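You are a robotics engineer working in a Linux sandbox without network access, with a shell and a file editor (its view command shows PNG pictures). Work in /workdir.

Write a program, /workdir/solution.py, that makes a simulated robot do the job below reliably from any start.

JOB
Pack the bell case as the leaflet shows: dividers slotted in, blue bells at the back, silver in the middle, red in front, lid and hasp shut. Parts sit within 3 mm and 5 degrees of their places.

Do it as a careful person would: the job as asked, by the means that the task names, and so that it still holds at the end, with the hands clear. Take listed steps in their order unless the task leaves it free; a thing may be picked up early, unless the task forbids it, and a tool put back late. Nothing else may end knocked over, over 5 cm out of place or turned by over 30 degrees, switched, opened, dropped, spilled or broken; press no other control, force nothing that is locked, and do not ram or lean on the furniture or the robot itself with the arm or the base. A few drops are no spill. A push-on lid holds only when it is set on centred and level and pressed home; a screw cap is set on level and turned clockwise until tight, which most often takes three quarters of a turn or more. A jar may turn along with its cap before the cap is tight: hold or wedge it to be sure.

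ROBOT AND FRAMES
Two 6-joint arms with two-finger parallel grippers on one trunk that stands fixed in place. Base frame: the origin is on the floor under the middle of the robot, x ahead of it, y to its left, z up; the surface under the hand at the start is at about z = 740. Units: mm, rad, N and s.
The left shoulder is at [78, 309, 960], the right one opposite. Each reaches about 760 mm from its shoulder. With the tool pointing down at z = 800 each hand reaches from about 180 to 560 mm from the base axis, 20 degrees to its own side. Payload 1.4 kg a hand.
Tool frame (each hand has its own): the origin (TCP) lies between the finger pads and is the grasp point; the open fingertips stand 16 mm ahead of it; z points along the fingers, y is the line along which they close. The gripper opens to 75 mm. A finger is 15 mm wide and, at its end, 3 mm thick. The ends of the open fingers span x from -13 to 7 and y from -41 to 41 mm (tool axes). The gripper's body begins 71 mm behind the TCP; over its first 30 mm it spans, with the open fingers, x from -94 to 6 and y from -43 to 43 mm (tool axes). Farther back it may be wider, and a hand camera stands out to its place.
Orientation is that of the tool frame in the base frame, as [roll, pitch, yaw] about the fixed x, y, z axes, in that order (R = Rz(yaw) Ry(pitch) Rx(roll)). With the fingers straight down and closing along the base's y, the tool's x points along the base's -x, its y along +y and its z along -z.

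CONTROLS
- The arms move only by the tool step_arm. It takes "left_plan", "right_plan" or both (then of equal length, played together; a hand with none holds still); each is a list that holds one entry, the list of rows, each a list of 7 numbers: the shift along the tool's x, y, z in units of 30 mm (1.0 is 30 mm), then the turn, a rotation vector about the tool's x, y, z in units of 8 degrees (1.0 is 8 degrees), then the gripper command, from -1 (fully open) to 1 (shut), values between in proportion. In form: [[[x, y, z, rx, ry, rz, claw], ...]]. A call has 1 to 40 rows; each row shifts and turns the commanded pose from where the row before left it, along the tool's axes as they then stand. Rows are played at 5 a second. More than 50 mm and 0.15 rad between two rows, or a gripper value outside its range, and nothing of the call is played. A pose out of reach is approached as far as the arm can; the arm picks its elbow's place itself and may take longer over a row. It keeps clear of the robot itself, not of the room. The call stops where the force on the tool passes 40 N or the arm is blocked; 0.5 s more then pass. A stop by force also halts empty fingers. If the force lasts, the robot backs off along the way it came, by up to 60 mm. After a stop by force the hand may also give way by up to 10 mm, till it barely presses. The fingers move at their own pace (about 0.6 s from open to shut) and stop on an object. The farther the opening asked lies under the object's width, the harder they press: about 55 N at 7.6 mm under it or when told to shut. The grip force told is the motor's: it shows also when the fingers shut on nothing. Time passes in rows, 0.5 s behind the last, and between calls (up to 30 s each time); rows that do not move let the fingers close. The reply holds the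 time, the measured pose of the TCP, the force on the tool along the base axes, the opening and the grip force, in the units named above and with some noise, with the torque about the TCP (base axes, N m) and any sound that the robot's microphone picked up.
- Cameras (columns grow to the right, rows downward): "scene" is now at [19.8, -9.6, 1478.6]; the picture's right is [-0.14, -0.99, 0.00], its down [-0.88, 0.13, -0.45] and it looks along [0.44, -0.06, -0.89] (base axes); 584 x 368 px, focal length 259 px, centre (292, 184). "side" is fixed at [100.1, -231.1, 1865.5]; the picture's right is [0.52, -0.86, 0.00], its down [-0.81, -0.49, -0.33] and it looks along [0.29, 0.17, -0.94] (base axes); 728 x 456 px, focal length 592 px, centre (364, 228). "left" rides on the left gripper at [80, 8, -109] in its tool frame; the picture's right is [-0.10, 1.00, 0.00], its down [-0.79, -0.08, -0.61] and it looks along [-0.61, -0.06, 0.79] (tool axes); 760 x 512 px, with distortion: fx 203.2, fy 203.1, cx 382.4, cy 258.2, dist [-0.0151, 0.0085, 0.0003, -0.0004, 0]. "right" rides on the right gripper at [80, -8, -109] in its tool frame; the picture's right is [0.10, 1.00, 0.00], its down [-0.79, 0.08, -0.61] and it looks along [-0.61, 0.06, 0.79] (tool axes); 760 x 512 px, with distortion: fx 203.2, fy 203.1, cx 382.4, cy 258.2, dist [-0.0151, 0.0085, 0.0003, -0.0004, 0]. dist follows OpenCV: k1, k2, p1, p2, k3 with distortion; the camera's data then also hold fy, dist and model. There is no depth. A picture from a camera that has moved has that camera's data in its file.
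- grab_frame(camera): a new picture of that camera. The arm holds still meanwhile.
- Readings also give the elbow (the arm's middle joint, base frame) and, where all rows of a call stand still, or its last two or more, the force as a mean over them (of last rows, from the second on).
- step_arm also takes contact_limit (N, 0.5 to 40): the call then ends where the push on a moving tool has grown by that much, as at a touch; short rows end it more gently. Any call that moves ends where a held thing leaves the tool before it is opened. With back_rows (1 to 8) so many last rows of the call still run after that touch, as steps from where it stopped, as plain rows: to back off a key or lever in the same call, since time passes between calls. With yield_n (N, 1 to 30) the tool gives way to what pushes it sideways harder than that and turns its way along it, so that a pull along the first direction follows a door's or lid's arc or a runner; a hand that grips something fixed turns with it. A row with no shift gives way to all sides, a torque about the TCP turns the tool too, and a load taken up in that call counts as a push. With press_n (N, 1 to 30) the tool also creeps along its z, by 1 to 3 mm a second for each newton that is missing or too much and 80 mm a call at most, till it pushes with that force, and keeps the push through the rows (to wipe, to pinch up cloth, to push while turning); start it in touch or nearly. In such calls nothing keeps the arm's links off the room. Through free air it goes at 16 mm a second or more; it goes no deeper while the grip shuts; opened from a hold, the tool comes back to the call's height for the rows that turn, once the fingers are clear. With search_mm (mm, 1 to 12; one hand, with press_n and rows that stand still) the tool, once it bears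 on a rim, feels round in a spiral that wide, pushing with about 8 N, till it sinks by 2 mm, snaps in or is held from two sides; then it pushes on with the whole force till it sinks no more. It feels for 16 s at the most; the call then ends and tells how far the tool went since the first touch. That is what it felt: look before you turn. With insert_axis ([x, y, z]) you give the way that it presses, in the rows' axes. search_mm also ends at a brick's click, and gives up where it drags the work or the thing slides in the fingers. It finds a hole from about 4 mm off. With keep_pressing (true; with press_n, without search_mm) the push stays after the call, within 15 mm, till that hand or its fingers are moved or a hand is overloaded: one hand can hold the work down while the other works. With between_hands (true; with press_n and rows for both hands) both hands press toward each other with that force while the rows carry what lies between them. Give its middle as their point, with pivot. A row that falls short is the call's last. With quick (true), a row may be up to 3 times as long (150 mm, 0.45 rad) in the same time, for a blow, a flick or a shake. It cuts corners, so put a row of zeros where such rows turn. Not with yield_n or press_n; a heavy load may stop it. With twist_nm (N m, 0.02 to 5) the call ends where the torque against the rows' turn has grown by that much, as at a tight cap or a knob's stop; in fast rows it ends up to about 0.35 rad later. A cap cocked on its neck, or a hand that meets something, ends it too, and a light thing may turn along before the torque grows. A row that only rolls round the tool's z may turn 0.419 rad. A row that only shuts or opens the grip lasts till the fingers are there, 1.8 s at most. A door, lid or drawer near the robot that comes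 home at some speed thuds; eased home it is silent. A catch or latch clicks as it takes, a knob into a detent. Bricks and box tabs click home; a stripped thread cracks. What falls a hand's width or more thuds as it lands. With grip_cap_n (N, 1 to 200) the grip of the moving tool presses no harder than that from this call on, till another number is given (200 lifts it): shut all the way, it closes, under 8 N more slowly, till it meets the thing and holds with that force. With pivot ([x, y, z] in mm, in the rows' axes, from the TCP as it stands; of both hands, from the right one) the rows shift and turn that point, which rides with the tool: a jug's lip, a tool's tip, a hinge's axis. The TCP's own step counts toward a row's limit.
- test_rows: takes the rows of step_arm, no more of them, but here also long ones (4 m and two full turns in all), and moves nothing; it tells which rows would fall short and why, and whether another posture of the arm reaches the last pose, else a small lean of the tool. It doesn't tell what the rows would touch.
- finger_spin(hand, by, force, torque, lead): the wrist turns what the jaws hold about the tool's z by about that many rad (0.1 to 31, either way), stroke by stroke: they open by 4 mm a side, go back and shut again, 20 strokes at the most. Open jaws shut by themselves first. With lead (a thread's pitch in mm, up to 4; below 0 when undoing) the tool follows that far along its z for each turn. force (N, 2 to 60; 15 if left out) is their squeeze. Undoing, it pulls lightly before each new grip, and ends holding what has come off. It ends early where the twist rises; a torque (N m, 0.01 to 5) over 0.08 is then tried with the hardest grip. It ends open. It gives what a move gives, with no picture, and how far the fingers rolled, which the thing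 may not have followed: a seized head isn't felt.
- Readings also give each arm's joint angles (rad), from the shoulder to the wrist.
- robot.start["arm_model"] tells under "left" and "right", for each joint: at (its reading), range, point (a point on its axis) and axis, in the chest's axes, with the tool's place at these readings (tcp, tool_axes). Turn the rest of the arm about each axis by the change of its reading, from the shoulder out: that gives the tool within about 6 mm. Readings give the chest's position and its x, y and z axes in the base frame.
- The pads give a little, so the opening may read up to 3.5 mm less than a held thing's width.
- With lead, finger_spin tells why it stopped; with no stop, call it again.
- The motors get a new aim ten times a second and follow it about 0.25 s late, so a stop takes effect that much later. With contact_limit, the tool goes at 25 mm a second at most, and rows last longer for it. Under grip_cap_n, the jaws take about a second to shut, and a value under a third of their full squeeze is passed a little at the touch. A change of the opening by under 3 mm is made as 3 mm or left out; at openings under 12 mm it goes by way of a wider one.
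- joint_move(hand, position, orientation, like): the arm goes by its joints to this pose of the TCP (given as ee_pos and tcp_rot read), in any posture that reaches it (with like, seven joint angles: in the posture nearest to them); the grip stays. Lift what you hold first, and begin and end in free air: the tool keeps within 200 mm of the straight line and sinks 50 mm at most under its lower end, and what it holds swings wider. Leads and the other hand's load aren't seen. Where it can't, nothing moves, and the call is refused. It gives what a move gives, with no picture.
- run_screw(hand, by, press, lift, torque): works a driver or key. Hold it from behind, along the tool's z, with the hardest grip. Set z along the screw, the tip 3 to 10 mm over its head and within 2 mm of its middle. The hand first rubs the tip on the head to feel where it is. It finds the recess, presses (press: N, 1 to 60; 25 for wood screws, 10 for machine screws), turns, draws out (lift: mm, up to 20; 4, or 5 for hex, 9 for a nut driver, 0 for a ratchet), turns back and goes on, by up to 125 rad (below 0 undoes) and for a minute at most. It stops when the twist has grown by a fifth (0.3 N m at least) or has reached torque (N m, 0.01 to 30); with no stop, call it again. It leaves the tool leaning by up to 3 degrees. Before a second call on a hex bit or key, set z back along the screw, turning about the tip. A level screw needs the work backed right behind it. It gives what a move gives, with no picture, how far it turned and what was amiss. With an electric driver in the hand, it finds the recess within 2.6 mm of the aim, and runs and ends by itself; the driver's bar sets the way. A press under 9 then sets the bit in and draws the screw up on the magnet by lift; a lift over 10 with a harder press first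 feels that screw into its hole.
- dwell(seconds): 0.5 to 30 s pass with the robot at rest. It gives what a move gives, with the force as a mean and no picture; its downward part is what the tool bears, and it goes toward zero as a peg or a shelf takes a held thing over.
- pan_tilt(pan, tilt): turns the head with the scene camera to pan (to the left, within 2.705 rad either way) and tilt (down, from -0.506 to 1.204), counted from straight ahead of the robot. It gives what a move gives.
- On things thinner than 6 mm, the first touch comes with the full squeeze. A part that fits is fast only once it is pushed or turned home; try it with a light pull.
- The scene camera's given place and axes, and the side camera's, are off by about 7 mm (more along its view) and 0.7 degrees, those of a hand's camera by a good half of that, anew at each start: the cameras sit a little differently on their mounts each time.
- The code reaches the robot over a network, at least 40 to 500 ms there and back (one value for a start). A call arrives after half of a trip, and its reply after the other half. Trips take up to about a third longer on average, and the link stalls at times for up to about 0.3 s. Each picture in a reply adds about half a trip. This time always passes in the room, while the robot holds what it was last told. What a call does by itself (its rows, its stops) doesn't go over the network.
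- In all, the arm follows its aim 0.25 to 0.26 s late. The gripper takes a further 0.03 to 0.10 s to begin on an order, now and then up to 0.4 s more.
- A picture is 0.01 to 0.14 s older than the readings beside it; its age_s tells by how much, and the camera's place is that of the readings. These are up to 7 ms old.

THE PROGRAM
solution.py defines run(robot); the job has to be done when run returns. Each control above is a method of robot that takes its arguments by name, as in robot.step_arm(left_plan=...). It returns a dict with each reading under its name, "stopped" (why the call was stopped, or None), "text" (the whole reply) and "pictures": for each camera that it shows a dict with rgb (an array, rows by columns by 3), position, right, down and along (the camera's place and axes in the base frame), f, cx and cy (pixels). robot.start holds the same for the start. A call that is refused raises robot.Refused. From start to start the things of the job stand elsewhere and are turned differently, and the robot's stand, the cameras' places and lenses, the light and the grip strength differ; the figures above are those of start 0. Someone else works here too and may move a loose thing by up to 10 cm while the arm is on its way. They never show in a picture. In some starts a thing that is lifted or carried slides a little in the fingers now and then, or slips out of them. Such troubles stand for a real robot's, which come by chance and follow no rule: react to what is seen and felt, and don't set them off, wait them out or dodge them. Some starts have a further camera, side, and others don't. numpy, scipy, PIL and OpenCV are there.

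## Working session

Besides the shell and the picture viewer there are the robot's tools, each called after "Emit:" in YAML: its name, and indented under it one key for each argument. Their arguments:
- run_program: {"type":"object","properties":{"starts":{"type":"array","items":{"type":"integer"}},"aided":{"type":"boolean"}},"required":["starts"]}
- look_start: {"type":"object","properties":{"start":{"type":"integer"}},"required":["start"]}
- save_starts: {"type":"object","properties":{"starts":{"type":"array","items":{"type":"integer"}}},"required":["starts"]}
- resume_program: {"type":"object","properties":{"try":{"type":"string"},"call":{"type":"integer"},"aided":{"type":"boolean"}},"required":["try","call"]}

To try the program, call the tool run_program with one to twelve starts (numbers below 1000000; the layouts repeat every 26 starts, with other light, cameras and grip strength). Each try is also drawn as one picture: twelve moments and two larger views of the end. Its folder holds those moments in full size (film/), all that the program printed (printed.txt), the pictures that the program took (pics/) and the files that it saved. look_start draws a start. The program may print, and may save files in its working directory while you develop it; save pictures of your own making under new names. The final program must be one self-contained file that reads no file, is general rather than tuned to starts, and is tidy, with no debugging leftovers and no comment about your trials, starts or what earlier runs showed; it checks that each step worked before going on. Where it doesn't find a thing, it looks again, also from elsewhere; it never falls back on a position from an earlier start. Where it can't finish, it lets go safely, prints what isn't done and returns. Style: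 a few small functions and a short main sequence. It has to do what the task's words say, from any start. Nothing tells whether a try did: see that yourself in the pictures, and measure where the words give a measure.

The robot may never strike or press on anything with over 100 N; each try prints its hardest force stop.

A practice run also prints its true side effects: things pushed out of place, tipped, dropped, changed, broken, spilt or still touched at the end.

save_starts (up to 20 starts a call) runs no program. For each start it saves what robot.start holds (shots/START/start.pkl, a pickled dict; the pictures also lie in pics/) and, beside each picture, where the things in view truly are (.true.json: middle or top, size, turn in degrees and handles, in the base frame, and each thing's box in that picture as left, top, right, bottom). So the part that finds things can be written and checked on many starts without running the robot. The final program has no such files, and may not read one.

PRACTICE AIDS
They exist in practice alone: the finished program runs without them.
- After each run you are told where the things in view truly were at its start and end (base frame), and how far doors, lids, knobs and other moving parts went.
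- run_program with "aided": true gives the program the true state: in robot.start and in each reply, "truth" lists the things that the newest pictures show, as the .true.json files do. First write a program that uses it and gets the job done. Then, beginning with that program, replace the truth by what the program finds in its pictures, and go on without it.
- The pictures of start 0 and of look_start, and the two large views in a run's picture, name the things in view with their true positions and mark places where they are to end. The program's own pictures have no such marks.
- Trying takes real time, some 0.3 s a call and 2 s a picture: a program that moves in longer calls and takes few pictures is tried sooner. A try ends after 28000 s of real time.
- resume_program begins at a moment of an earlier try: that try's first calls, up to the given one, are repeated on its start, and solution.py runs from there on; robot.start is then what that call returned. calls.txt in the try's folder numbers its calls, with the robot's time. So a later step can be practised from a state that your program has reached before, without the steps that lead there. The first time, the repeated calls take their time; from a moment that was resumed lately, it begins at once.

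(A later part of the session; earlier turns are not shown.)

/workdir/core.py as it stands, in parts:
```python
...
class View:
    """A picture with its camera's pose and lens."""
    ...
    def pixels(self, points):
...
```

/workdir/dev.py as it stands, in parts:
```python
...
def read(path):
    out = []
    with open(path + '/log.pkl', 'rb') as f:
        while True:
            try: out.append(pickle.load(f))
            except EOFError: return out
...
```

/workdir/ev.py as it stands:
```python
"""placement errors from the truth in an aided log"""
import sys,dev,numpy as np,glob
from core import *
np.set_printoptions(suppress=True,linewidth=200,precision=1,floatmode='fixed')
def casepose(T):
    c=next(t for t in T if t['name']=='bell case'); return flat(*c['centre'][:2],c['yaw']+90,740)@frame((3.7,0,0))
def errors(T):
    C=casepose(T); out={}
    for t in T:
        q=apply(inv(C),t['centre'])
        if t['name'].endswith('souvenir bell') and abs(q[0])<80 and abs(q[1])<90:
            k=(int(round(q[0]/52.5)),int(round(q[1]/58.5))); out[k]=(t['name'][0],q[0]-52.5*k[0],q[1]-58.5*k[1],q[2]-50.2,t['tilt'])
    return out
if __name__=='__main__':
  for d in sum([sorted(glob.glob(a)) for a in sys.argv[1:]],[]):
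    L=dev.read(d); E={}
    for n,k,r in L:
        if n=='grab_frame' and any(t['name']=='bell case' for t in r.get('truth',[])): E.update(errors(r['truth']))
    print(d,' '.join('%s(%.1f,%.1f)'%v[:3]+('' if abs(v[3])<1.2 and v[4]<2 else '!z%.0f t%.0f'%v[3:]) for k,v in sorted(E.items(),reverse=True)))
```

Emit:
run_program:
  starts: [28,29,30,31,32,33,34,38,50,53]
  aided: true

```text
start 28: the program ran to its end; ended at 758 s after 450 calls; force stops 0; side effects: none; picture: runs/040_start28/film.png
truly, at the start (base frame, mm): bell case middle [430.0, -28.0, 768.0], turned -83.0 degrees; long divider middle [462.0, 274.0, 767.0], turned -80.0 degrees; short divider middle [383.0, 261.0, 767.0], turned -80.0 degrees; long divider middle [423.0, 268.0, 767.0], turned -80.0 degrees; short divider middle [344.0, 254.0, 767.0], turned -80.0 degrees; blue souvenir bell middle [459.0, -286.0, 788.0], turned 92.0 degrees; blue souvenir bell middle [312.0, -366.0, 788.0], turned 92.0 degrees; blue souvenir bell middle [382.0, -214.0, 788.0], turned 92.0 degrees; silver souvenir bell middle [307.0, -216.0, 788.0], turned 92.0 degrees; silver souvenir bell middle [462.0, -361.0, 788.0], turned 92.0 degrees; silver souvenir bell middle [384.0, -289.0, 788.0], turned 92.0 degrees; red souvenir bell middle [387.0, -364.0, 788.0], turned 92.0 degrees; red souvenir bell middle [457.0, -211.0, 788.0], turned 92.0 degrees; red souvenir bell middle [309.0, -291.0, 788.0], turned 92.0 degrees; souvenir bell tray middle [384.0, -289.0, 747.0], turned -88.0 degrees; brass hasp middle [563.0, -11.0, 991.0], turned to 80.0 degrees (shut 0.0, open 100.0)
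truly, at the end (base frame, mm): bell case middle [430.0, -28.0, 768.0], turned -83.0 degrees; long divider middle [408.0, -31.0, 769.0], turned -83.0 degrees; short divider middle [437.0, -56.0, 769.0], turned 7.0 degrees; long divider middle [460.0, -24.0, 769.0], turned -83.0 degrees; short divider middle [430.0, 2.0, 769.0], turned 7.0 degrees; blue souvenir bell middle [494.0, -78.0, 790.0], turned 136.0 degrees; blue souvenir bell middle [485.0, -21.0, 790.0], turned 52.0 degrees; blue souvenir bell middle [478.0, 38.0, 790.0], turned 98.0 degrees; silver souvenir bell middle [441.0, -86.0, 790.0], turned 147.0 degrees; silver souvenir bell middle [427.0, 32.0, 790.0], turned 77.0 degrees; red souvenir bell middle [375.0, 24.0, 790.0], turned 76.0 degrees; red souvenir bell middle [390.0, -91.0, 790.0], turned 123.0 degrees; souvenir bell tray middle [384.0, -289.0, 747.0], turned -88.0 degrees; divider tray middle [404.0, 264.0, 753.0], turned -81.0 degrees; bell case leaflet middle [655.0, -371.0, 873.0], turned -98.0 degrees
truly, parts that move: brass hasp turns from 0 (shut) to 100 (open) degrees: 80 at the start, -0 to 83.1 on the way, 0 at the end; bell case lid turns from 0 (shut) to 100 (open) degrees: 100 at the start, -0 to 100 on the way, -0 at the end

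start 29: the program ran to its end; ended at 918 s after 542 calls; force stops 0; side effects: none; picture: runs/040_start29/film.png
truly, at the start (base frame, mm): bell case middle [430.0, 127.0, 768.0], turned -111.0 degrees; long divider middle [465.0, 477.0, 767.0], turned -55.0 degrees; short divider middle [399.0, 432.0, 767.0], turned -55.0 degrees; long divider middle [432.0, 455.0, 767.0], turned -55.0 degrees; short divider middle [366.0, 409.0, 767.0], turned -55.0 degrees; blue souvenir bell middle [460.0, -140.0, 788.0], turned 90.0 degrees; blue souvenir bell middle [310.0, -215.0, 788.0], turned 90.0 degrees; blue souvenir bell middle [385.0, -65.0, 788.0], turned 90.0 degrees; silver souvenir bell middle [310.0, -65.0, 788.0], turned 90.0 degrees; silver souvenir bell middle [460.0, -215.0, 788.0], turned 90.0 degrees; silver souvenir bell middle [385.0, -140.0, 788.0], turned 90.0 degrees; red souvenir bell middle [385.0, -215.0, 788.0], turned 90.0 degrees; red souvenir bell middle [460.0, -65.0, 788.0], turned 90.0 degrees; red souvenir bell middle [306.0, -150.0, 788.0], turned -149.0 degrees; brass hasp middle [554.0, 78.0, 991.0], turned to 80.0 degrees (shut 0.0, open 100.0); bell case lid middle [558.0, 77.0, 877.0], turned to 100.0 degrees (shut 0.0, open 100.0)
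truly, at the end (base frame, mm): bell case middle [430.0, 127.0, 768.0], turned -112.0 degrees; long divider middle [458.0, 116.0, 769.0], turned 69.0 degrees; short divider middle [423.0, 99.0, 769.0], turned -22.0 degrees; long divider middle [409.0, 135.0, 769.0], turned -112.0 degrees; short divider middle [444.0, 153.0, 769.0], turned -22.0 degrees; blue souvenir bell middle [461.0, 52.0, 790.0], turned 138.0 degrees; blue souvenir bell middle [505.0, 161.0, 790.0], turned 128.0 degrees; blue souvenir bell middle [481.0, 106.0, 790.0], turned 118.0 degrees; silver souvenir bell middle [455.0, 181.0, 790.0], turned 92.0 degrees; silver souvenir bell middle [413.0, 71.0, 790.0], turned 92.0 degrees; silver souvenir bell middle [434.0, 126.0, 790.0], turned 118.0 degrees; red souvenir bell middle [365.0, 91.0, 790.0], turned 91.0 degrees; red souvenir bell middle [406.0, 200.0, 790.0], turned 139.0 degrees; red souvenir bell middle [385.0, 146.0, 790.0], turned -159.0 degrees; divider tray middle [415.0, 443.0, 753.0], turned -56.0 degrees; brass hasp middle [352.0, 158.0, 783.0], turned to -0.0 degrees (shut 0.0, open 100.0)
truly, parts that move: brass hasp turns from 0 (shut) to 100 (open) degrees: 80 at the start, -0 to 80.4 on the way, -0 at the end; bell case lid turns from 0 (shut) to 100 (open) degrees: 100 at the start, -0 to 100 on the way, -0 at the end

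start 30: the program ran to its end; ended at 996 s after 532 calls; force stops 0; side effects: none; picture: runs/040_start30/film.png
truly, at the start (base frame, mm): bell case middle [503.0, 170.0, 768.0], turned -83.0 degrees; long divider middle [515.0, 441.0, 767.0], turned -88.0 degrees; short divider middle [435.0, 438.0, 767.0], turned -88.0 degrees; long divider middle [475.0, 439.0, 767.0], turned -88.0 degrees; short divider middle [395.0, 437.0, 767.0], turned -88.0 degrees; blue souvenir bell middle [511.0, -118.0, 788.0], turned 86.0 degrees; blue souvenir bell middle [356.0, -183.0, 788.0], turned 86.0 degrees; blue souvenir bell middle [441.0, -38.0, 788.0], turned 86.0 degrees; silver souvenir bell middle [367.0, -33.0, 788.0], turned 86.0 degrees; silver souvenir bell middle [506.0, -193.0, 788.0], turned 86.0 degrees; silver souvenir bell middle [436.0, -113.0, 788.0], turned 86.0 degrees; red souvenir bell middle [431.0, -188.0, 788.0], turned 86.0 degrees; red souvenir bell middle [516.0, -43.0, 788.0], turned 86.0 degrees; red souvenir bell middle [362.0, -108.0, 788.0], turned 86.0 degrees; brass hasp middle [636.0, 188.0, 991.0], turned to 80.0 degrees (shut 0.0, open 100.0); bell case lid middle [640.0, 188.0, 877.0], turned to 100.0 degrees (shut 0.0, open 100.0)
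truly, at the end (base frame, mm): bell case middle [503.0, 170.0, 768.0], turned -83.0 degrees; long divider middle [533.0, 174.0, 769.0], turned -83.0 degrees; short divider middle [510.0, 142.0, 769.0], turned -173.0 degrees; long divider middle [481.0, 167.0, 769.0], turned 97.0 degrees; short divider middle [503.0, 199.0, 769.0], turned -173.0 degrees; blue souvenir bell middle [566.0, 119.0, 790.0], turned -173.0 degrees; blue souvenir bell middle [551.0, 234.0, 790.0], turned 140.0 degrees; blue souvenir bell middle [559.0, 178.0, 790.0], turned 128.0 degrees; silver souvenir bell middle [500.0, 228.0, 790.0], turned 103.0 degrees; silver souvenir bell middle [515.0, 113.0, 790.0], turned -171.0 degrees; silver souvenir bell middle [507.0, 170.0, 790.0], turned 104.0 degrees; red souvenir bell middle [464.0, 106.0, 790.0], turned 81.0 degrees; red souvenir bell middle [455.0, 163.0, 790.0], turned 105.0 degrees; red souvenir bell middle [447.0, 221.0, 790.0], turned 112.0 degrees; divider tray middle [450.0, 439.0, 753.0], turned -88.0 degrees; brass hasp middle [419.0, 159.0, 783.0], turned to 0.0 degrees (shut 0.0, open 100.0)
truly, parts that move: brass hasp turns from 0 (shut) to 100 (open) degrees: 80 at the start, -0 to 80.2 on the way, 0 at the end; bell case lid turns from 0 (shut) to 100 (open) degrees: 100 at the start, -0 to 100 on the way, -0 at the end

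start 31: the program ran to its end; ended at 786 s after 511 calls; force stops 0; side effects: none; picture: runs/040_start31/film.png
truly, at the start (base frame, mm): bell case middle [477.0, 142.0, 768.0], turned -79.0 degrees; long divider middle [497.0, 384.0, 767.0], turned -103.0 degrees; short divider middle [419.0, 403.0, 767.0], turned -103.0 degrees; long divider middle [458.0, 393.0, 767.0], turned -103.0 degrees; short divider middle [381.0, 412.0, 767.0], turned -103.0 degrees; blue souvenir bell middle [513.0, -119.0, 788.0], turned 94.0 degrees; blue souvenir bell middle [369.0, -205.0, 788.0], turned 94.0 degrees; blue souvenir bell middle [433.0, -49.0, 788.0], turned 94.0 degrees; silver souvenir bell middle [358.0, -55.0, 788.0], turned 94.0 degrees; silver souvenir bell middle [518.0, -193.0, 788.0], turned 94.0 degrees; silver souvenir bell middle [438.0, -124.0, 788.0], turned 94.0 degrees; red souvenir bell middle [444.0, -199.0, 788.0], turned 94.0 degrees; red souvenir bell middle [507.0, -44.0, 788.0], turned 94.0 degrees; red souvenir bell middle [363.0, -130.0, 788.0], turned 94.0 degrees; brass hasp middle [609.0, 168.0, 991.0], turned to 80.0 degrees (shut 0.0, open 100.0); bell case lid middle [613.0, 169.0, 877.0], turned to 100.0 degrees (shut 0.0, open 100.0)
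truly, at the end (base frame, mm): bell case middle [478.0, 142.0, 768.0], turned -79.0 degrees; long divider middle [507.0, 148.0, 769.0], turned 101.0 degrees; short divider middle [487.0, 114.0, 769.0], turned -169.0 degrees; long divider middle [456.0, 138.0, 769.0], turned 101.0 degrees; short divider middle [475.0, 171.0, 769.0], turned -169.0 degrees; blue souvenir bell middle [532.0, 154.0, 790.0], turned 142.0 degrees; blue souvenir bell middle [544.0, 96.0, 790.0], turned 94.0 degrees; blue souvenir bell middle [521.0, 211.0, 790.0], turned 142.0 degrees; silver souvenir bell middle [469.0, 200.0, 790.0], turned 131.0 degrees; silver souvenir bell middle [494.0, 85.0, 790.0], turned 118.0 degrees; silver souvenir bell middle [482.0, 144.0, 790.0], turned 119.0 degrees; red souvenir bell middle [442.0, 76.0, 790.0], turned 129.0 degrees; red souvenir bell middle [418.0, 189.0, 790.0], turned 133.0 degrees; divider tray middle [440.0, 398.0, 753.0], turned -103.0 degrees; brass hasp middle [395.0, 125.0, 783.0], turned to 0.0 degrees (shut 0.0, open 100.0); bell case lid middle [481.0, 143.0, 828.0], turned to -0.0 degrees (shut 0.0, open 100.0)
truly, parts that move: brass hasp turns from 0 (shut) to 100 (open) degrees: 80 at the start, -0 to 85 on the way, 0 at the end; bell case lid turns from 0 (shut) to 100 (open) degrees: 100 at the start, -0 to 100 on the way, -0 at the end

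start 32: the program ran to its end; ended at 920 s after 542 calls; force stops 0; side effects: none; picture: runs/040_start32/film.png
truly, at the start (base frame, mm): bell case middle [450.0, 34.0, 768.0], turned -98.0 degrees; long divider middle [526.0, 334.0, 767.0], turned -92.0 degrees; short divider middle [446.0, 336.0, 767.0], turned -92.0 degrees; long divider middle [486.0, 335.0, 767.0], turned -92.0 degrees; short divider middle [406.0, 337.0, 767.0], turned -92.0 degrees; blue souvenir bell middle [510.0, -240.0, 788.0], turned 90.0 degrees; blue souvenir bell middle [360.0, -315.0, 788.0], turned 90.0 degrees; blue souvenir bell middle [435.0, -165.0, 788.0], turned 90.0 degrees; silver souvenir bell middle [360.0, -165.0, 788.0], turned 90.0 degrees; silver souvenir bell middle [510.0, -315.0, 788.0], turned 90.0 degrees; silver souvenir bell middle [435.0, -240.0, 788.0], turned 90.0 degrees; red souvenir bell middle [435.0, -315.0, 788.0], turned 90.0 degrees; red souvenir bell middle [510.0, -165.0, 788.0], turned 90.0 degrees; red souvenir bell middle [360.0, -240.0, 788.0], turned 90.0 degrees; souvenir bell tray middle [435.0, -240.0, 747.0], turned -90.0 degrees; divider tray middle [466.0, 335.0, 753.0], turned -92.0 degrees
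truly, at the end (base frame, mm): bell case middle [451.0, 34.0, 768.0], turned -98.0 degrees; long divider middle [480.0, 29.0, 769.0], turned 82.0 degrees; short divider middle [450.0, 5.0, 769.0], turned 172.0 degrees; long divider middle [428.0, 37.0, 769.0], turned 82.0 degrees; short divider middle [458.0, 62.0, 769.0], turned 172.0 degrees; blue souvenir bell middle [498.0, -31.0, 790.0], turned 23.0 degrees; blue souvenir bell middle [506.0, 26.0, 790.0], turned 94.0 degrees; blue souvenir bell middle [514.0, 84.0, 790.0], turned 120.0 degrees; silver souvenir bell middle [455.0, 34.0, 790.0], turned 110.0 degrees; silver souvenir bell middle [446.0, -25.0, 790.0], turned 120.0 degrees; silver souvenir bell middle [463.0, 91.0, 790.0], turned 94.0 degrees; red souvenir bell middle [411.0, 99.0, 790.0], turned 119.0 degrees; red souvenir bell middle [394.0, -16.0, 790.0], turned 120.0 degrees; red souvenir bell middle [402.0, 40.0, 790.0], turned 108.0 degrees; divider tray middle [463.0, 336.0, 753.0], turned -91.0 degrees; souvenir bell tray middle [435.0, -240.0, 747.0], turned -90.0 degrees
truly, parts that move: brass hasp turns from 0 (shut) to 100 (open) degrees: 80 at the start, -0 to 80.3 on the way, -0 at the end; bell case lid turns from 0 (shut) to 100 (open) degrees: 100 at the start, -0 to 100 on the way, -0 at the end

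start 33: the program ran to its end; ended at 964 s after 500 calls; force stops 0; side effects: none; picture: runs/040_start33/film.png
truly, at the start (base frame, mm): bell case middle [400.0, 127.0, 768.0], turned -94.0 degrees; long divider middle [415.0, 441.0, 767.0], turned -85.0 degrees; short divider middle [336.0, 433.0, 767.0], turned -85.0 degrees; long divider middle [375.0, 437.0, 767.0], turned -85.0 degrees; short divider middle [296.0, 430.0, 767.0], turned -85.0 degrees; blue souvenir bell middle [410.0, -140.0, 788.0], turned 90.0 degrees; blue souvenir bell middle [260.0, -215.0, 788.0], turned 90.0 degrees; blue souvenir bell middle [335.0, -65.0, 788.0], turned 90.0 degrees; silver souvenir bell middle [260.0, -65.0, 788.0], turned 90.0 degrees; silver souvenir bell middle [410.0, -215.0, 788.0], turned 90.0 degrees; silver souvenir bell middle [335.0, -140.0, 788.0], turned 90.0 degrees; red souvenir bell middle [335.0, -215.0, 788.0], turned 90.0 degrees; red souvenir bell middle [410.0, -65.0, 788.0], turned 90.0 degrees; red souvenir bell middle [260.0, -140.0, 788.0], turned 90.0 degrees; brass hasp middle [534.0, 118.0, 991.0], turned to 80.0 degrees (shut 0.0, open 100.0); souvenir bell tray middle [335.0, -140.0, 747.0], turned -90.0 degrees
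truly, at the end (base frame, mm): bell case middle [400.0, 127.0, 768.0], turned -94.0 degrees; long divider middle [430.0, 125.0, 769.0], turned 86.0 degrees; short divider middle [403.0, 97.0, 769.0], turned 177.0 degrees; long divider middle [378.0, 128.0, 769.0], turned 86.0 degrees; short divider middle [406.0, 156.0, 769.0], turned 176.0 degrees; blue souvenir bell middle [452.0, 66.0, 790.0], turned 110.0 degrees; blue souvenir bell middle [456.0, 124.0, 790.0], turned 27.0 degrees; blue souvenir bell middle [461.0, 182.0, 790.0], turned 133.0 degrees; silver souvenir bell middle [403.0, 127.0, 790.0], turned 86.0 degrees; silver souvenir bell middle [400.0, 68.0, 790.0], turned 122.0 degrees; silver souvenir bell middle [408.0, 186.0, 790.0], turned 109.0 degrees; red souvenir bell middle [354.0, 188.0, 790.0], turned 135.0 degrees; red souvenir bell middle [349.0, 72.0, 790.0], turned 109.0 degrees; red souvenir bell middle [352.0, 130.0, 790.0], turned 49.0 degrees; divider tray middle [354.0, 435.0, 753.0], turned -84.0 degrees; brass hasp middle [316.0, 132.0, 783.0], turned to 0.1 degrees (shut 0.0, open 100.0)
truly, parts that move: brass hasp turns from 0 (shut) to 100 (open) degrees: 80 at the start, -0 to 80.3 on the way, 0.1 at the end; bell case lid turns from 0 (shut) to 100 (open) degrees: 100 at the start, -0 to 100 on the way, -0 at the end

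start 34: the program ran to its end; ended at 813 s after 555 calls; force stops 0; side effects: none; picture: runs/040_start34/film.png
truly, at the start (base frame, mm): bell case middle [461.0, 29.0, 768.0], turned -99.0 degrees; long divider middle [508.0, 318.0, 767.0], turned -97.0 degrees; short divider middle [428.0, 328.0, 767.0], turned -97.0 degrees; long divider middle [468.0, 323.0, 767.0], turned -97.0 degrees; short divider middle [389.0, 333.0, 767.0], turned -97.0 degrees; blue souvenir bell middle [519.0, -220.0, 788.0], turned 91.0 degrees; blue souvenir bell middle [371.0, -299.0, 788.0], turned 91.0 degrees; blue souvenir bell middle [442.0, -147.0, 788.0], turned 91.0 degrees; silver souvenir bell middle [358.0, -140.0, 788.0], turned 114.0 degrees; silver souvenir bell middle [521.0, -295.0, 788.0], turned 91.0 degrees; silver souvenir bell middle [444.0, -222.0, 788.0], turned 91.0 degrees; red souvenir bell middle [446.0, -297.0, 788.0], turned 91.0 degrees; red souvenir bell middle [517.0, -145.0, 788.0], turned 91.0 degrees; red souvenir bell middle [369.0, -224.0, 788.0], turned 91.0 degrees; divider tray middle [448.0, 326.0, 753.0], turned -97.0 degrees; souvenir bell tray middle [444.0, -222.0, 747.0], turned -89.0 degrees
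truly, at the end (base frame, mm): bell case middle [461.0, 29.0, 768.0], turned -99.0 degrees; long divider middle [491.0, 24.0, 769.0], turned 81.0 degrees; short divider middle [460.0, -1.0, 769.0], turned 171.0 degrees; long divider middle [439.0, 32.0, 769.0], turned 81.0 degrees; short divider middle [469.0, 57.0, 769.0], turned 171.0 degrees; blue souvenir bell middle [517.0, 19.0, 790.0], turned 153.0 degrees; blue souvenir bell middle [509.0, -39.0, 790.0], turned 94.0 degrees; blue souvenir bell middle [527.0, 78.0, 790.0], turned 118.0 degrees; silver souvenir bell middle [467.0, 29.0, 790.0], turned 118.0 degrees; silver souvenir bell middle [457.0, -30.0, 790.0], turned 118.0 degrees; silver souvenir bell middle [475.0, 86.0, 790.0], turned 119.0 degrees; red souvenir bell middle [414.0, 37.0, 790.0], turned 119.0 degrees; red souvenir bell middle [405.0, -22.0, 790.0], turned 103.0 degrees; red souvenir bell middle [423.0, 94.0, 790.0], turned 104.0 degrees; divider tray middle [445.0, 326.0, 753.0], turned -97.0 degrees; souvenir bell tray middle [444.0, -222.0, 747.0], turned -89.0 degrees
truly, parts that move: brass hasp turns from 0 (shut) to 100 (open) degrees: 80 at the start, -0 to 80.1 on the way, 0 at the end; bell case lid turns from 0 (shut) to 100 (open) degrees: 100 at the start, -0 to 100 on the way, -0 at the end

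start 38: the program ran to its end; ended at 992 s after 571 calls; force stops 0; side effects: none; picture: runs/040_start38/film.png
truly, at the start (base frame, mm): bell case middle [506.0, 139.0, 768.0], turned -76.0 degrees; long divider middle [497.0, 394.0, 767.0], turned -86.0 degrees; short divider middle [417.0, 389.0, 767.0], turned -86.0 degrees; long divider middle [457.0, 391.0, 767.0], turned -86.0 degrees; short divider middle [377.0, 386.0, 767.0], turned -86.0 degrees; blue souvenir bell middle [510.0, -140.0, 788.0], turned 90.0 degrees; blue souvenir bell middle [360.0, -215.0, 788.0], turned 90.0 degrees; blue souvenir bell middle [435.0, -65.0, 788.0], turned 90.0 degrees; silver souvenir bell middle [360.0, -65.0, 788.0], turned 90.0 degrees; silver souvenir bell middle [510.0, -215.0, 788.0], turned 90.0 degrees; silver souvenir bell middle [435.0, -140.0, 788.0], turned 90.0 degrees; red souvenir bell middle [435.0, -215.0, 788.0], turned 90.0 degrees; red souvenir bell middle [510.0, -65.0, 788.0], turned 90.0 degrees; red souvenir bell middle [360.0, -140.0, 788.0], turned 90.0 degrees; brass hasp middle [636.0, 173.0, 991.0], turned to 80.0 degrees (shut 0.0, open 100.0); bell case lid middle [639.0, 174.0, 877.0], turned to 100.0 degrees (shut 0.0, open 100.0)
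truly, at the end (base frame, mm): bell case middle [506.0, 139.0, 768.0], turned -76.0 degrees; long divider middle [535.0, 147.0, 769.0], turned 104.0 degrees; short divider middle [516.0, 112.0, 769.0], turned -166.0 degrees; long divider middle [484.0, 134.0, 769.0], turned 104.0 degrees; short divider middle [502.0, 168.0, 769.0], turned -166.0 degrees; blue souvenir bell middle [575.0, 97.0, 790.0], turned 115.0 degrees; blue souvenir bell middle [545.0, 210.0, 790.0], turned 154.0 degrees; blue souvenir bell middle [560.0, 154.0, 790.0], turned 141.0 degrees; silver souvenir bell middle [495.0, 197.0, 790.0], turned 142.0 degrees; silver souvenir bell middle [525.0, 85.0, 790.0], turned 116.0 degrees; silver souvenir bell middle [510.0, 141.0, 790.0], turned 129.0 degrees; red souvenir bell middle [474.0, 70.0, 790.0], turned 129.0 degrees; red souvenir bell middle [460.0, 126.0, 790.0], turned 105.0 degrees; red souvenir bell middle [445.0, 184.0, 790.0], turned 130.0 degrees; divider tray middle [437.0, 390.0, 753.0], turned -86.0 degrees; brass hasp middle [424.0, 118.0, 783.0], turned to 0.0 degrees (shut 0.0, open 100.0)
truly, parts that move: brass hasp turns from 0 (shut) to 100 (open) degrees: 80 at the start, 0 to 80.1 on the way, 0 at the end; bell case lid turns from 0 (shut) to 100 (open) degrees: 100 at the start, -0 to 100 on the way, -0 at the end

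start 50: the program ran to its end; ended at 835 s after 499 calls; force stops 0; side effects: none; picture: runs/040_start50/film.png
truly, at the start (base frame, mm): bell case middle [396.0, 193.0, 768.0], turned -114.0 degrees; long divider middle [422.0, 440.0, 767.0], turned -103.0 degrees; short divider middle [344.0, 458.0, 767.0], turned -103.0 degrees; long divider middle [383.0, 449.0, 767.0], turned -103.0 degrees; short divider middle [305.0, 467.0, 767.0], turned -103.0 degrees; blue souvenir bell middle [421.0, -76.0, 788.0], turned 91.0 degrees; blue souvenir bell middle [272.0, -153.0, 788.0], turned 91.0 degrees; blue souvenir bell middle [344.0, -2.0, 788.0], turned 91.0 degrees; silver souvenir bell middle [269.0, -3.0, 788.0], turned 91.0 degrees; silver souvenir bell middle [422.0, -151.0, 788.0], turned 91.0 degrees; silver souvenir bell middle [346.0, -77.0, 788.0], turned 91.0 degrees; red souvenir bell middle [347.0, -152.0, 788.0], turned 91.0 degrees; red souvenir bell middle [419.0, -1.0, 788.0], turned 91.0 degrees; red souvenir bell middle [271.0, -78.0, 788.0], turned 91.0 degrees; brass hasp middle [519.0, 139.0, 991.0], turned to 80.0 degrees (shut 0.0, open 100.0); souvenir bell tray middle [346.0, -77.0, 747.0], turned -89.0 degrees
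truly, at the end (base frame, mm): bell case middle [396.0, 192.0, 768.0], turned -114.0 degrees; long divider middle [424.0, 181.0, 769.0], turned 66.0 degrees; short divider middle [388.0, 164.0, 769.0], turned 156.0 degrees; long divider middle [376.0, 202.0, 769.0], turned -114.0 degrees; short divider middle [411.0, 218.0, 769.0], turned 156.0 degrees; blue souvenir bell middle [447.0, 170.0, 790.0], turned 134.0 degrees; blue souvenir bell middle [425.0, 117.0, 790.0], turned 79.0 degrees; blue souvenir bell middle [472.0, 224.0, 790.0], turned 126.0 degrees; silver souvenir bell middle [378.0, 137.0, 790.0], turned 89.0 degrees; silver souvenir bell middle [423.0, 245.0, 790.0], turned 80.0 degrees; red souvenir bell middle [376.0, 266.0, 790.0], turned 105.0 degrees; red souvenir bell middle [353.0, 214.0, 790.0], turned 81.0 degrees; red souvenir bell middle [328.0, 160.0, 790.0], turned 79.0 degrees; divider tray middle [363.0, 453.0, 753.0], turned -103.0 degrees; brass hasp middle [318.0, 227.0, 783.0], turned to 1.8 degrees (shut 0.0, open 100.0); bell case lid middle [400.0, 191.0, 828.0], turned to -0.0 degrees (shut 0.0, open 100.0)
truly, parts that move: brass hasp turns from 0 (shut) to 100 (open) degrees: 80 at the start, 1.7 to 80.1 on the way, 1.8 at the end; bell case lid turns from 0 (shut) to 100 (open) degrees: 100 at the start, -0 to 100 on the way, -0 at the end
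170 Trouble: stopped in row 7 (left hand): the held thing left the tool; the commanded pose is now the measured one

start 53: the program ran to its end; ended at 740 s after 440 calls; force stops 0; side effects: none; picture: runs/040_start53/film.png
truly, at the start (base frame, mm): bell case middle [383.0, 168.0, 768.0], turned -89.0 degrees; long divider middle [413.0, 438.0, 767.0], turned -86.0 degrees; short divider middle [333.0, 433.0, 767.0], turned -86.0 degrees; long divider middle [373.0, 436.0, 767.0], turned -86.0 degrees; short divider middle [293.0, 430.0, 767.0], turned -86.0 degrees; blue souvenir bell middle [408.0, -142.0, 788.0], turned 85.0 degrees; blue souvenir bell middle [252.0, -204.0, 788.0], turned 85.0 degrees; blue souvenir bell middle [340.0, -61.0, 788.0], turned 85.0 degrees; silver souvenir bell middle [265.0, -54.0, 788.0], turned 85.0 degrees; silver souvenir bell middle [417.0, -234.0, 788.0], turned -96.0 degrees; silver souvenir bell middle [333.0, -135.0, 788.0], turned 85.0 degrees; red souvenir bell middle [327.0, -210.0, 788.0], turned 85.0 degrees; red souvenir bell middle [415.0, -67.0, 788.0], turned 85.0 degrees; red souvenir bell middle [259.0, -129.0, 788.0], turned 85.0 degrees; brass hasp middle [517.0, 170.0, 991.0], turned to 80.0 degrees (shut 0.0, open 100.0); bell case lid middle [521.0, 170.0, 877.0], turned to 100.0 degrees (shut 0.0, open 100.0)
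truly, at the end (base frame, mm): bell case middle [383.0, 167.0, 768.0], turned -89.0 degrees; long divider middle [413.0, 168.0, 769.0], turned 91.0 degrees; short divider middle [388.0, 138.0, 769.0], turned -179.0 degrees; long divider middle [361.0, 167.0, 769.0], turned 91.0 degrees; short divider middle [386.0, 197.0, 769.0], turned -179.0 degrees; blue souvenir bell middle [439.0, 169.0, 790.0], turned 133.0 degrees; blue souvenir bell middle [441.0, 111.0, 790.0], turned 13.0 degrees; blue souvenir bell middle [439.0, 228.0, 790.0], turned 121.0 degrees; silver souvenir bell middle [387.0, 168.0, 790.0], turned 86.0 degrees; silver souvenir bell middle [388.0, 110.0, 790.0], turned -27.0 degrees; silver souvenir bell middle [386.0, 226.0, 790.0], turned 108.0 degrees; red souvenir bell middle [336.0, 167.0, 790.0], turned 87.0 degrees; red souvenir bell middle [334.0, 225.0, 790.0], turned 169.0 degrees; red souvenir bell middle [336.0, 109.0, 790.0], turned 47.0 degrees; divider tray middle [352.0, 434.0, 753.0], turned -86.0 degrees; brass hasp middle [298.0, 166.0, 783.0], turned to 2.0 degrees (shut 0.0, open 100.0)
truly, parts that move: brass hasp turns from 0 (shut) to 100 (open) degrees: 80 at the start, 2 to 80 on the way, 2 at the end; bell case lid turns from 0 (shut) to 100 (open) degrees: 100 at the start, -0 to 100 on the way, -0 at the end
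```

```bash
cd /workdir && python3 ev.py 'runs/040*'; for d in runs/040*; do echo $d $(grep -c TROUBLE $d/notes.txt) $(grep " lid \| hasp " $d/notes.txt | awk '{if($2=="lid") printf "lid:%s thud:%s ", $4,$6; else printf "h%s ", $3}'); done
```

```text
runs/040_start28 b(-0.5,1.2) b(-0.8,0.2) b(1.2,1.1) s(0.6,1.4) s(0.5,1.5) s(0.1,-0.4) r(0.5,-0.2) r(0.5,0.9) r(1.4,0.8)
runs/040_start29 b(0.6,1.1) b(-1.0,-0.4) b(0.6,0.6) s(-0.7,0.9) s(0.4,0.6) s(1.5,0.2) r(-0.8,0.2) r(-0.0,0.8) r(2.0,0.8)
runs/040_start30 b(-0.8,-0.8) b(0.4,1.1) b(0.1,0.2) s(0.4,-0.6) s(0.3,-0.5) s(1.3,0.5) r(-0.6,-1.1) r(0.3,-1.1) r(2.3,-0.3)
runs/040_start31 b(-0.8,1.0) b(-0.9,1.5) b(-0.2,0.8) s(-1.5,0.2) s(0.6,1.2) s(1.1,-0.5) r(-1.1,-0.9) r(-0.2,-0.7) r(0.9,0.6)
runs/040_start32 b(-0.8,-0.2) b(-0.6,-0.3) b(-0.6,0.7) s(0.3,-0.4) s(0.3,0.6) s(-0.4,-0.6) r(0.1,0.3) r(-0.6,-0.9) r(-0.7,1.1)
runs/040_start33 b(0.8,0.6) b(-0.1,0.9) b(-0.1,1.3) s(0.2,0.9) s(-0.7,0.2) s(0.4,-0.4) r(-1.3,-0.9) r(0.7,-0.4) r(1.8,0.1)
runs/040_start34 b(1.3,0.2) b(0.7,-1.1) b(1.8,-1.2) s(1.2,-0.0) s(2.2,0.9) s(1.6,-0.4) r(1.1,-0.2) r(1.1,0.5) r(1.5,-0.6)
runs/040_start38 b(-1.2,1.0) b(-0.2,1.5) b(0.6,1.1) s(-0.3,0.4) s(0.7,1.0) s(1.7,1.5) r(0.5,-0.1) r(1.0,-1.5) r(1.1,-0.7)
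runs/040_start50 b(0.2,1.6) b(-0.7,0.6) b(0.8,1.8) s(-0.6,0.9) s(0.9,2.0) s(2.2,0.9) r(0.4,1.0) r(0.6,2.6) r(-0.3,1.6)
runs/040_start53 b(0.9,1.5) b(-0.2,1.0) b(0.8,1.5) s(0.3,0.4) s(0.3,0.9) s(0.3,1.4) r(0.8,0.3) r(1.8,0.8) r(0.8,1.3)
runs/040_start28 0 lid:-0.20 thud:False h81.19 h-1.51
runs/040_start29 0 lid:-0.80 thud:False h74.76 h0.75 h0.50
runs/040_start30 0 lid:-0.80 thud:False h78.79 h-1.76
runs/040_start31 0 lid:-0.20 thud:True h77.72 h-1.42
runs/040_start32 0 lid:-0.20 thud:False h82.51 h0.60 h0.40
runs/040_start33 0 lid:-0.80 thud:False h74.56 h-1.36
runs/040_start34 0 lid:-0.80 thud:False h74.54 h-1.40
runs/040_start38 0 lid:-0.80 thud:False h78.77 h-1.37
runs/040_start50 1 lid:-0.80 thud:False h74.77 h0.21
runs/040_start53 0 lid:-0.80 thud:False h78.77 h0.62 h2.41
```

```bash
cd /workdir && for s in 50 53 31 29 32; do echo == $s; grep " lid \| hasp \| push\| pushed " runs/040_start$s/notes.txt | cut -c1-200; done; grep " put \|review" runs/040_start50/notes.txt; grep " put \|review" runs/040_start34/notes.txt; cat c1.py
```

```text
== 50
488 lid 24 -0.80 25.90 False [-2.2  1.3  4.6]
492 push 24 left
494 hasp 74.77 0.59 [1.9 0.8 0.3] [18.6 20.1 19.7 26.8 27.8 59.4 57.2 52.9]
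495 pushed None [-7.6  3.8 10.9] [-91.6   0.5  27.1]
497 hasp 0.21 0.64 [-0.1 -0.9  0.8] [63.8 64.1 40.9  5.4  6.1  5.3  3.9  8.1]
== 53
427 lid 24 -0.80 25.90 False [-2.6  0.2  4.1]
430 push 24 left
432 hasp 78.77 0.47 [ 2.0 -0.7  1.1] [18.1 18.7 18.9 27.7 27.7 46.9 45.0 36.0]
433 pushed None [-7.1  1.0  7.1] [-91.0   0.5  26.7]
435 hasp 0.62 0.60 [-0.3 -0.7  0.4] [60.5 60.5 34.1  7.2  7.7  6.4  6.8 12.4]
436 pushed None [-10.2   0.3  10.5] [-90.3   0.9  26.5]
438 hasp 2.41 0.54 [-0.4  0.2 -0.3] [53.5 53.6 27.7 16.2  5.6  6.5  4.3  9.3]
== 31
501 lid 28 -0.20 25.90 True [-3.5  0.2  5.3]
504 push 42 left
506 hasp 77.72 0.58 [ 0.0  0.5 -0.1] [26.8 26.0 26.1 18.6 57.6 57.9 55.7 53.7]
507 pushed None [-6.4  0.5  5.8] [-88.7  -0.6  27.3]
509 hasp -1.42 0.78 [ 0.2 -1.0  1.3] [77.7 78.1 68.8 19.0 23.2 23.5 11.9 10.6]
== 29
529 lid 28 -0.80 25.80 False [-2.7  0.7  3.9]
532 push 36 left
534 hasp 74.76 0.42 [0.8 0.7 0.4] [20.2 20.0 19.4 23.9 41.0 41.7 41.2 36.5]
535 pushed None [-19.0   6.2  18.9] [-94.0   1.8  27.0]
537 hasp 0.75 0.47 [-0.1  0.1  0.0] [46.9 38.2 37.8  9.4 12.5 11.6  4.8  5.9]
538 pushed None [-20.2   4.9  21.2] [-94.5   0.6  26.2]
540 hasp 0.50 0.47 [-0.2  0.1 -0.1] [46.8 36.2 35.7  7.9 10.5  7.5  7.3  6.5]
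== 32
529 lid 28 -0.20 25.90 False [-3.1  2.3  5.1]
532 push 42 left
534 hasp 82.51 0.46 [ 0.7  1.2 -0.5] [23.2 23.9 23.7 18.1 17.9 44.9 45.4 45.7]
535 pushed None [-10.1   2.8   6.6] [-90.5  -0.6  26.4]
537 hasp 0.60 0.64 [ 0.1 -0.0  0.3] [63.2 63.2 63.5 14.5 10.5 11.6 12.2  7.0]
538 pushed None [-14.4   2.6  10.6] [-93.6  -1.3  26.1]
540 hasp 0.40 0.65 [-0.1 -0.1  0.2] [65.2 65.0 65.3 20.3  9.7 12.0  9.2  8.8]
 46 put long [0.0 0.0 0.6 0.0 0.0 0.0] -0.56
 80 put long [ 0.0  0.0 -0.0  0.0  0.0  0.0] -0.56
103 put short [ 0.0  0.0 -0.1  0.0  0.0  0.0] 0.14
137 put short [0.0 0.0 0.4 0.0 0.0 0.0] 0.14
160 put blue [0.3 0.2 0.0 0.0 0.0 0.0] 1.89
216 put blue [-0.6 -0.4  0.0  0.0  0.0  0.0] 1.89
253 put blue [0.1 0.6 0.0 0.0 0.0 0.0] 1.33
282 put silver [-0.9  0.3  0.0  0.0  0.0  0.0] 0.77
321 put silver [1.0 0.9 0.0 0.0 0.0 0.0] 1.89
355 put silver [1.4 0.1 0.0 0.0 0.0 0.0] 1.33
380 put red [0.0 0.2 0.0 0.0 0.0 0.0] 0.77
434 put red [0.3 1.5 0.0 0.0 0.0 0.0] 1.89
478 put red [-0.4  0.7  0.0  0.0  0.0  0.0] 0.77
 47 put long [0.0 0.0 0.4 0.0 0.0 0.0] 0.14
 93 put long [ 0.0  0.0 -0.1  0.0  0.0  0.0] -0.56
131 put short [ 0.0  0.0 -0.0  0.0  0.0  0.0] 0.14
161 put short [ 0.0  0.0 -0.3  0.0  0.0  0.0] 0.14
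195 put blue [ 0.4 -0.1  0.0  0.0  0.0  0.0] 1.89
247 put blue [ 0.1 -0.6  0.0  0.0  0.0  0.0] 1.89
293 put blue [ 1.1 -0.6  0.0  0.0  0.0  0.0] 1.89
340 put silver [ 0.1 -0.4  0.0  0.0  0.0  0.0] 1.33
412 put silver [0.1 0.4 0.0 0.0 0.0 0.0] 0.77
443 put silver [ 0.7 -0.4  0.0  0.0  0.0  0.0] 1.33
471 put red [ 0.2 -0.4  0.0  0.0  0.0  0.0] 1.33
507 put red [-0.1  0.3  0.0  0.0  0.0  0.0] 0.77
536 put red [ 0.3 -0.5  0.0  0.0  0.0  0.0] 1.33
import dev,numpy as np,sys
L=dev.read(sys.argv[1]); a,b=int(sys.argv[2]),int(sys.argv[3]); h=sys.argv[4]
for i in range(a,b):
    n,k,r=L[i]
    if n=='step_arm':
        p=np.array(k.get(h+'_plan',[[[0]*7]])[0])
        print(i,len(p),(p[:,:3].sum(0)*30).round(1),r[h+'_ee_pos'],np.round(r[h+'_force']),r['stopped'],np.degrees(r[h+'_joint angles']).round(1) if len(sys.argv)>5 else '')
    else: print(i,n)
```

View /workdir/runs/040_start53/film.png

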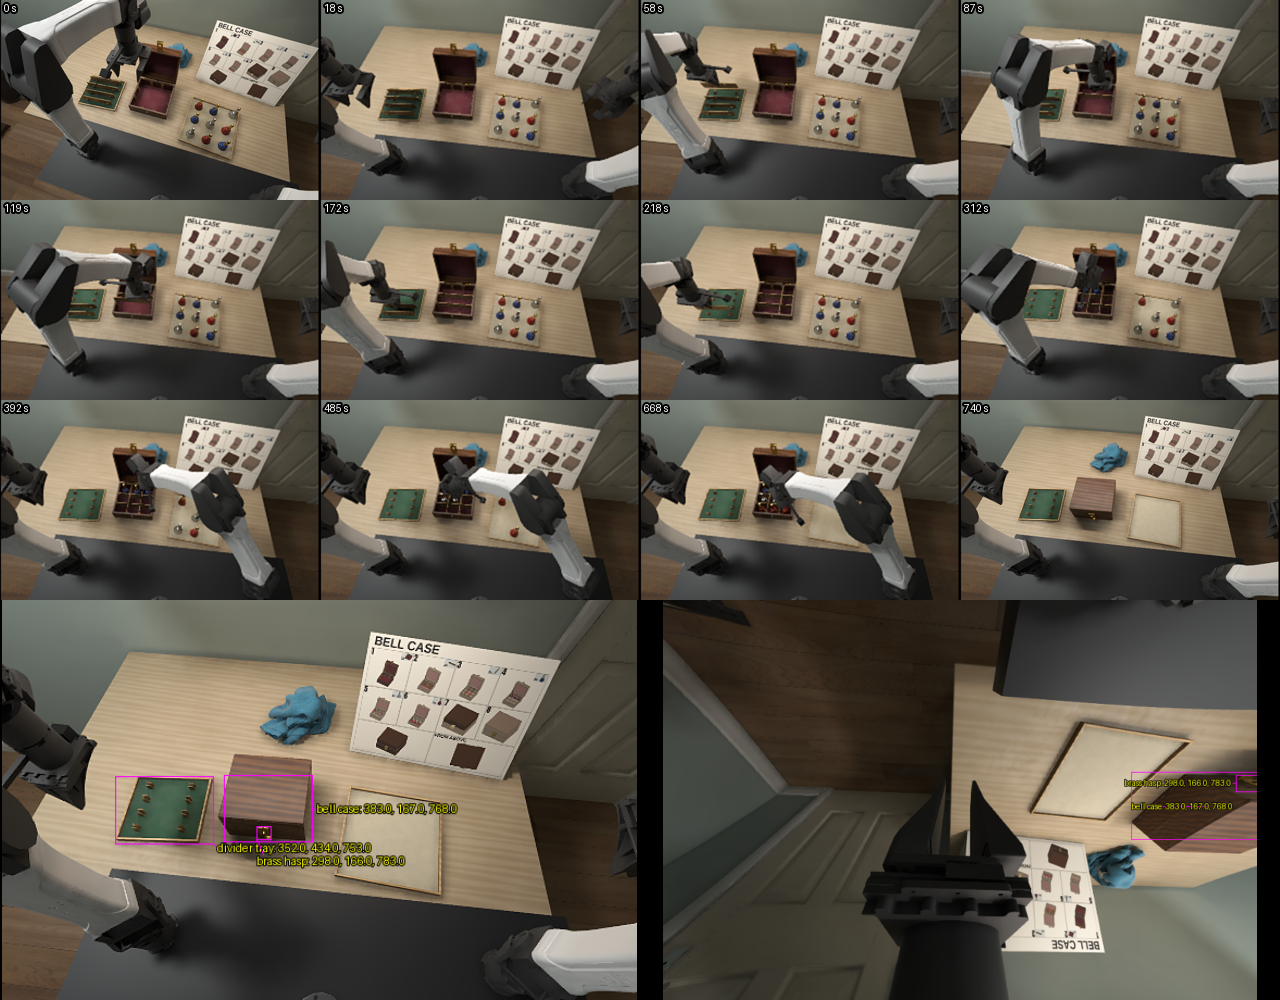

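```bash
cd /workdir && cat > h1.py <<'E'
import dev,cv2,numpy as np,sys
out=[]
for run,n in (('040_start53',438),('040_start53',432),('040_start31',509)):
    L=dev.read('runs/'+run); (cam,p),=L[n][2]['pictures'].items()
    t=next((t for t in L[n][2]['truth'] if 'hasp' in t['name']),None)
    from core import *
    v=View(p); c=v.pixels(np.array([t['centre']]))[0].astype(int) if t else np.array([380,300])
    im=np.asarray(p['rgb'])[max(0,c[1]-70):c[1]+70,max(0,c[0]-70):c[0]+70]
    im=(255*(im/255.)**0.6).astype(np.uint8)
    out.append(cv2.resize(im,(420,420),interpolation=cv2.INTER_CUBIC)[...,::-1])
cv2.imwrite('v/a.png',np.hstack(out))
E
python3 h1.py; python3 c1.py runs/040_start31 497 503 left; python3 - <<'E'
import dev
L=dev.read('/workdir/runs/040_start31')
for i in range(497,503):
    n,k,r=L[i]
    if 'thud' in r.get('text',''): print(i, r['text'][:900])
E
```

```text
497 10 [-182.   -11.   -17.3] [539.8, 150.0, 1057.7] [-2.  1. -1.] None 
498 10 [ 8.1  2.6 72.2] [601.0, 161.3, 1021.0] [-3.  0. -1.] None 
499 6 [0. 0. 0.] [603.0, 162.0, 1021.9] [ 2. -0.  2.] None 
500 40 [279.2  19.  -55. ] [355.2, 104.8, 831.9] [-0. -1.  0.] None 
501 12 [11.8  3.1 18.8] [355.2, 104.9, 812.3] [-4.  0.  5.] None 
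502 3 [0. 0. 0.] [354.6, 104.6, 806.7] [-1. -1.  0.] None 
501 clock: 764.8
left_ee_pos: [355.2, 104.9, 812.3]
left_tcp_rot: [-3.023, 0.524, -2.834]
left_force: [-3.5, 0.2, 5.3]
left_mean force: [-3.71, 0.33, 5.23]
left_wrist_torque: [0.19, -0.03, 0.1]
left_finger_gap: 25.9
left_grip_force: 10.5
left_joint angles: [0.654, 0.283, 0.0, 2.26, 0.182, 1.918, 0.857]
left_elbow: [134.0, 243.0, 1213.0]
right_ee_pos: [233.5, -482.8, 961.4]
right_tcp_rot: [3.107, 0.028, 3.096]
right_force: [-1.0, 0.7, -0.8]
right_mean force: [-0.78, 1.06, -0.38]
right_wrist_torque: [0.01, -0.03, -0.04]
right_finger_gap: 24.0
right_grip_force: 0.1
right_joint angles: [-0.731, 0.054, 0.0, 1.84, 1.248, 1.527, -0.686]
right_elbow: [86.0, -323.0, 1224.1]
left joints allow a turn about the tool's z of: [3.142, -1.222]
chest position: [-0.0, -0.1, 960.0]
chest axes: [[1.0, 0.0, 0.0001], [0.0, 1.0, 0.0], [-0.0001, 0.0, 1.0]]
head pan, tilt: [0.098, 1.08]
heard: thud
```

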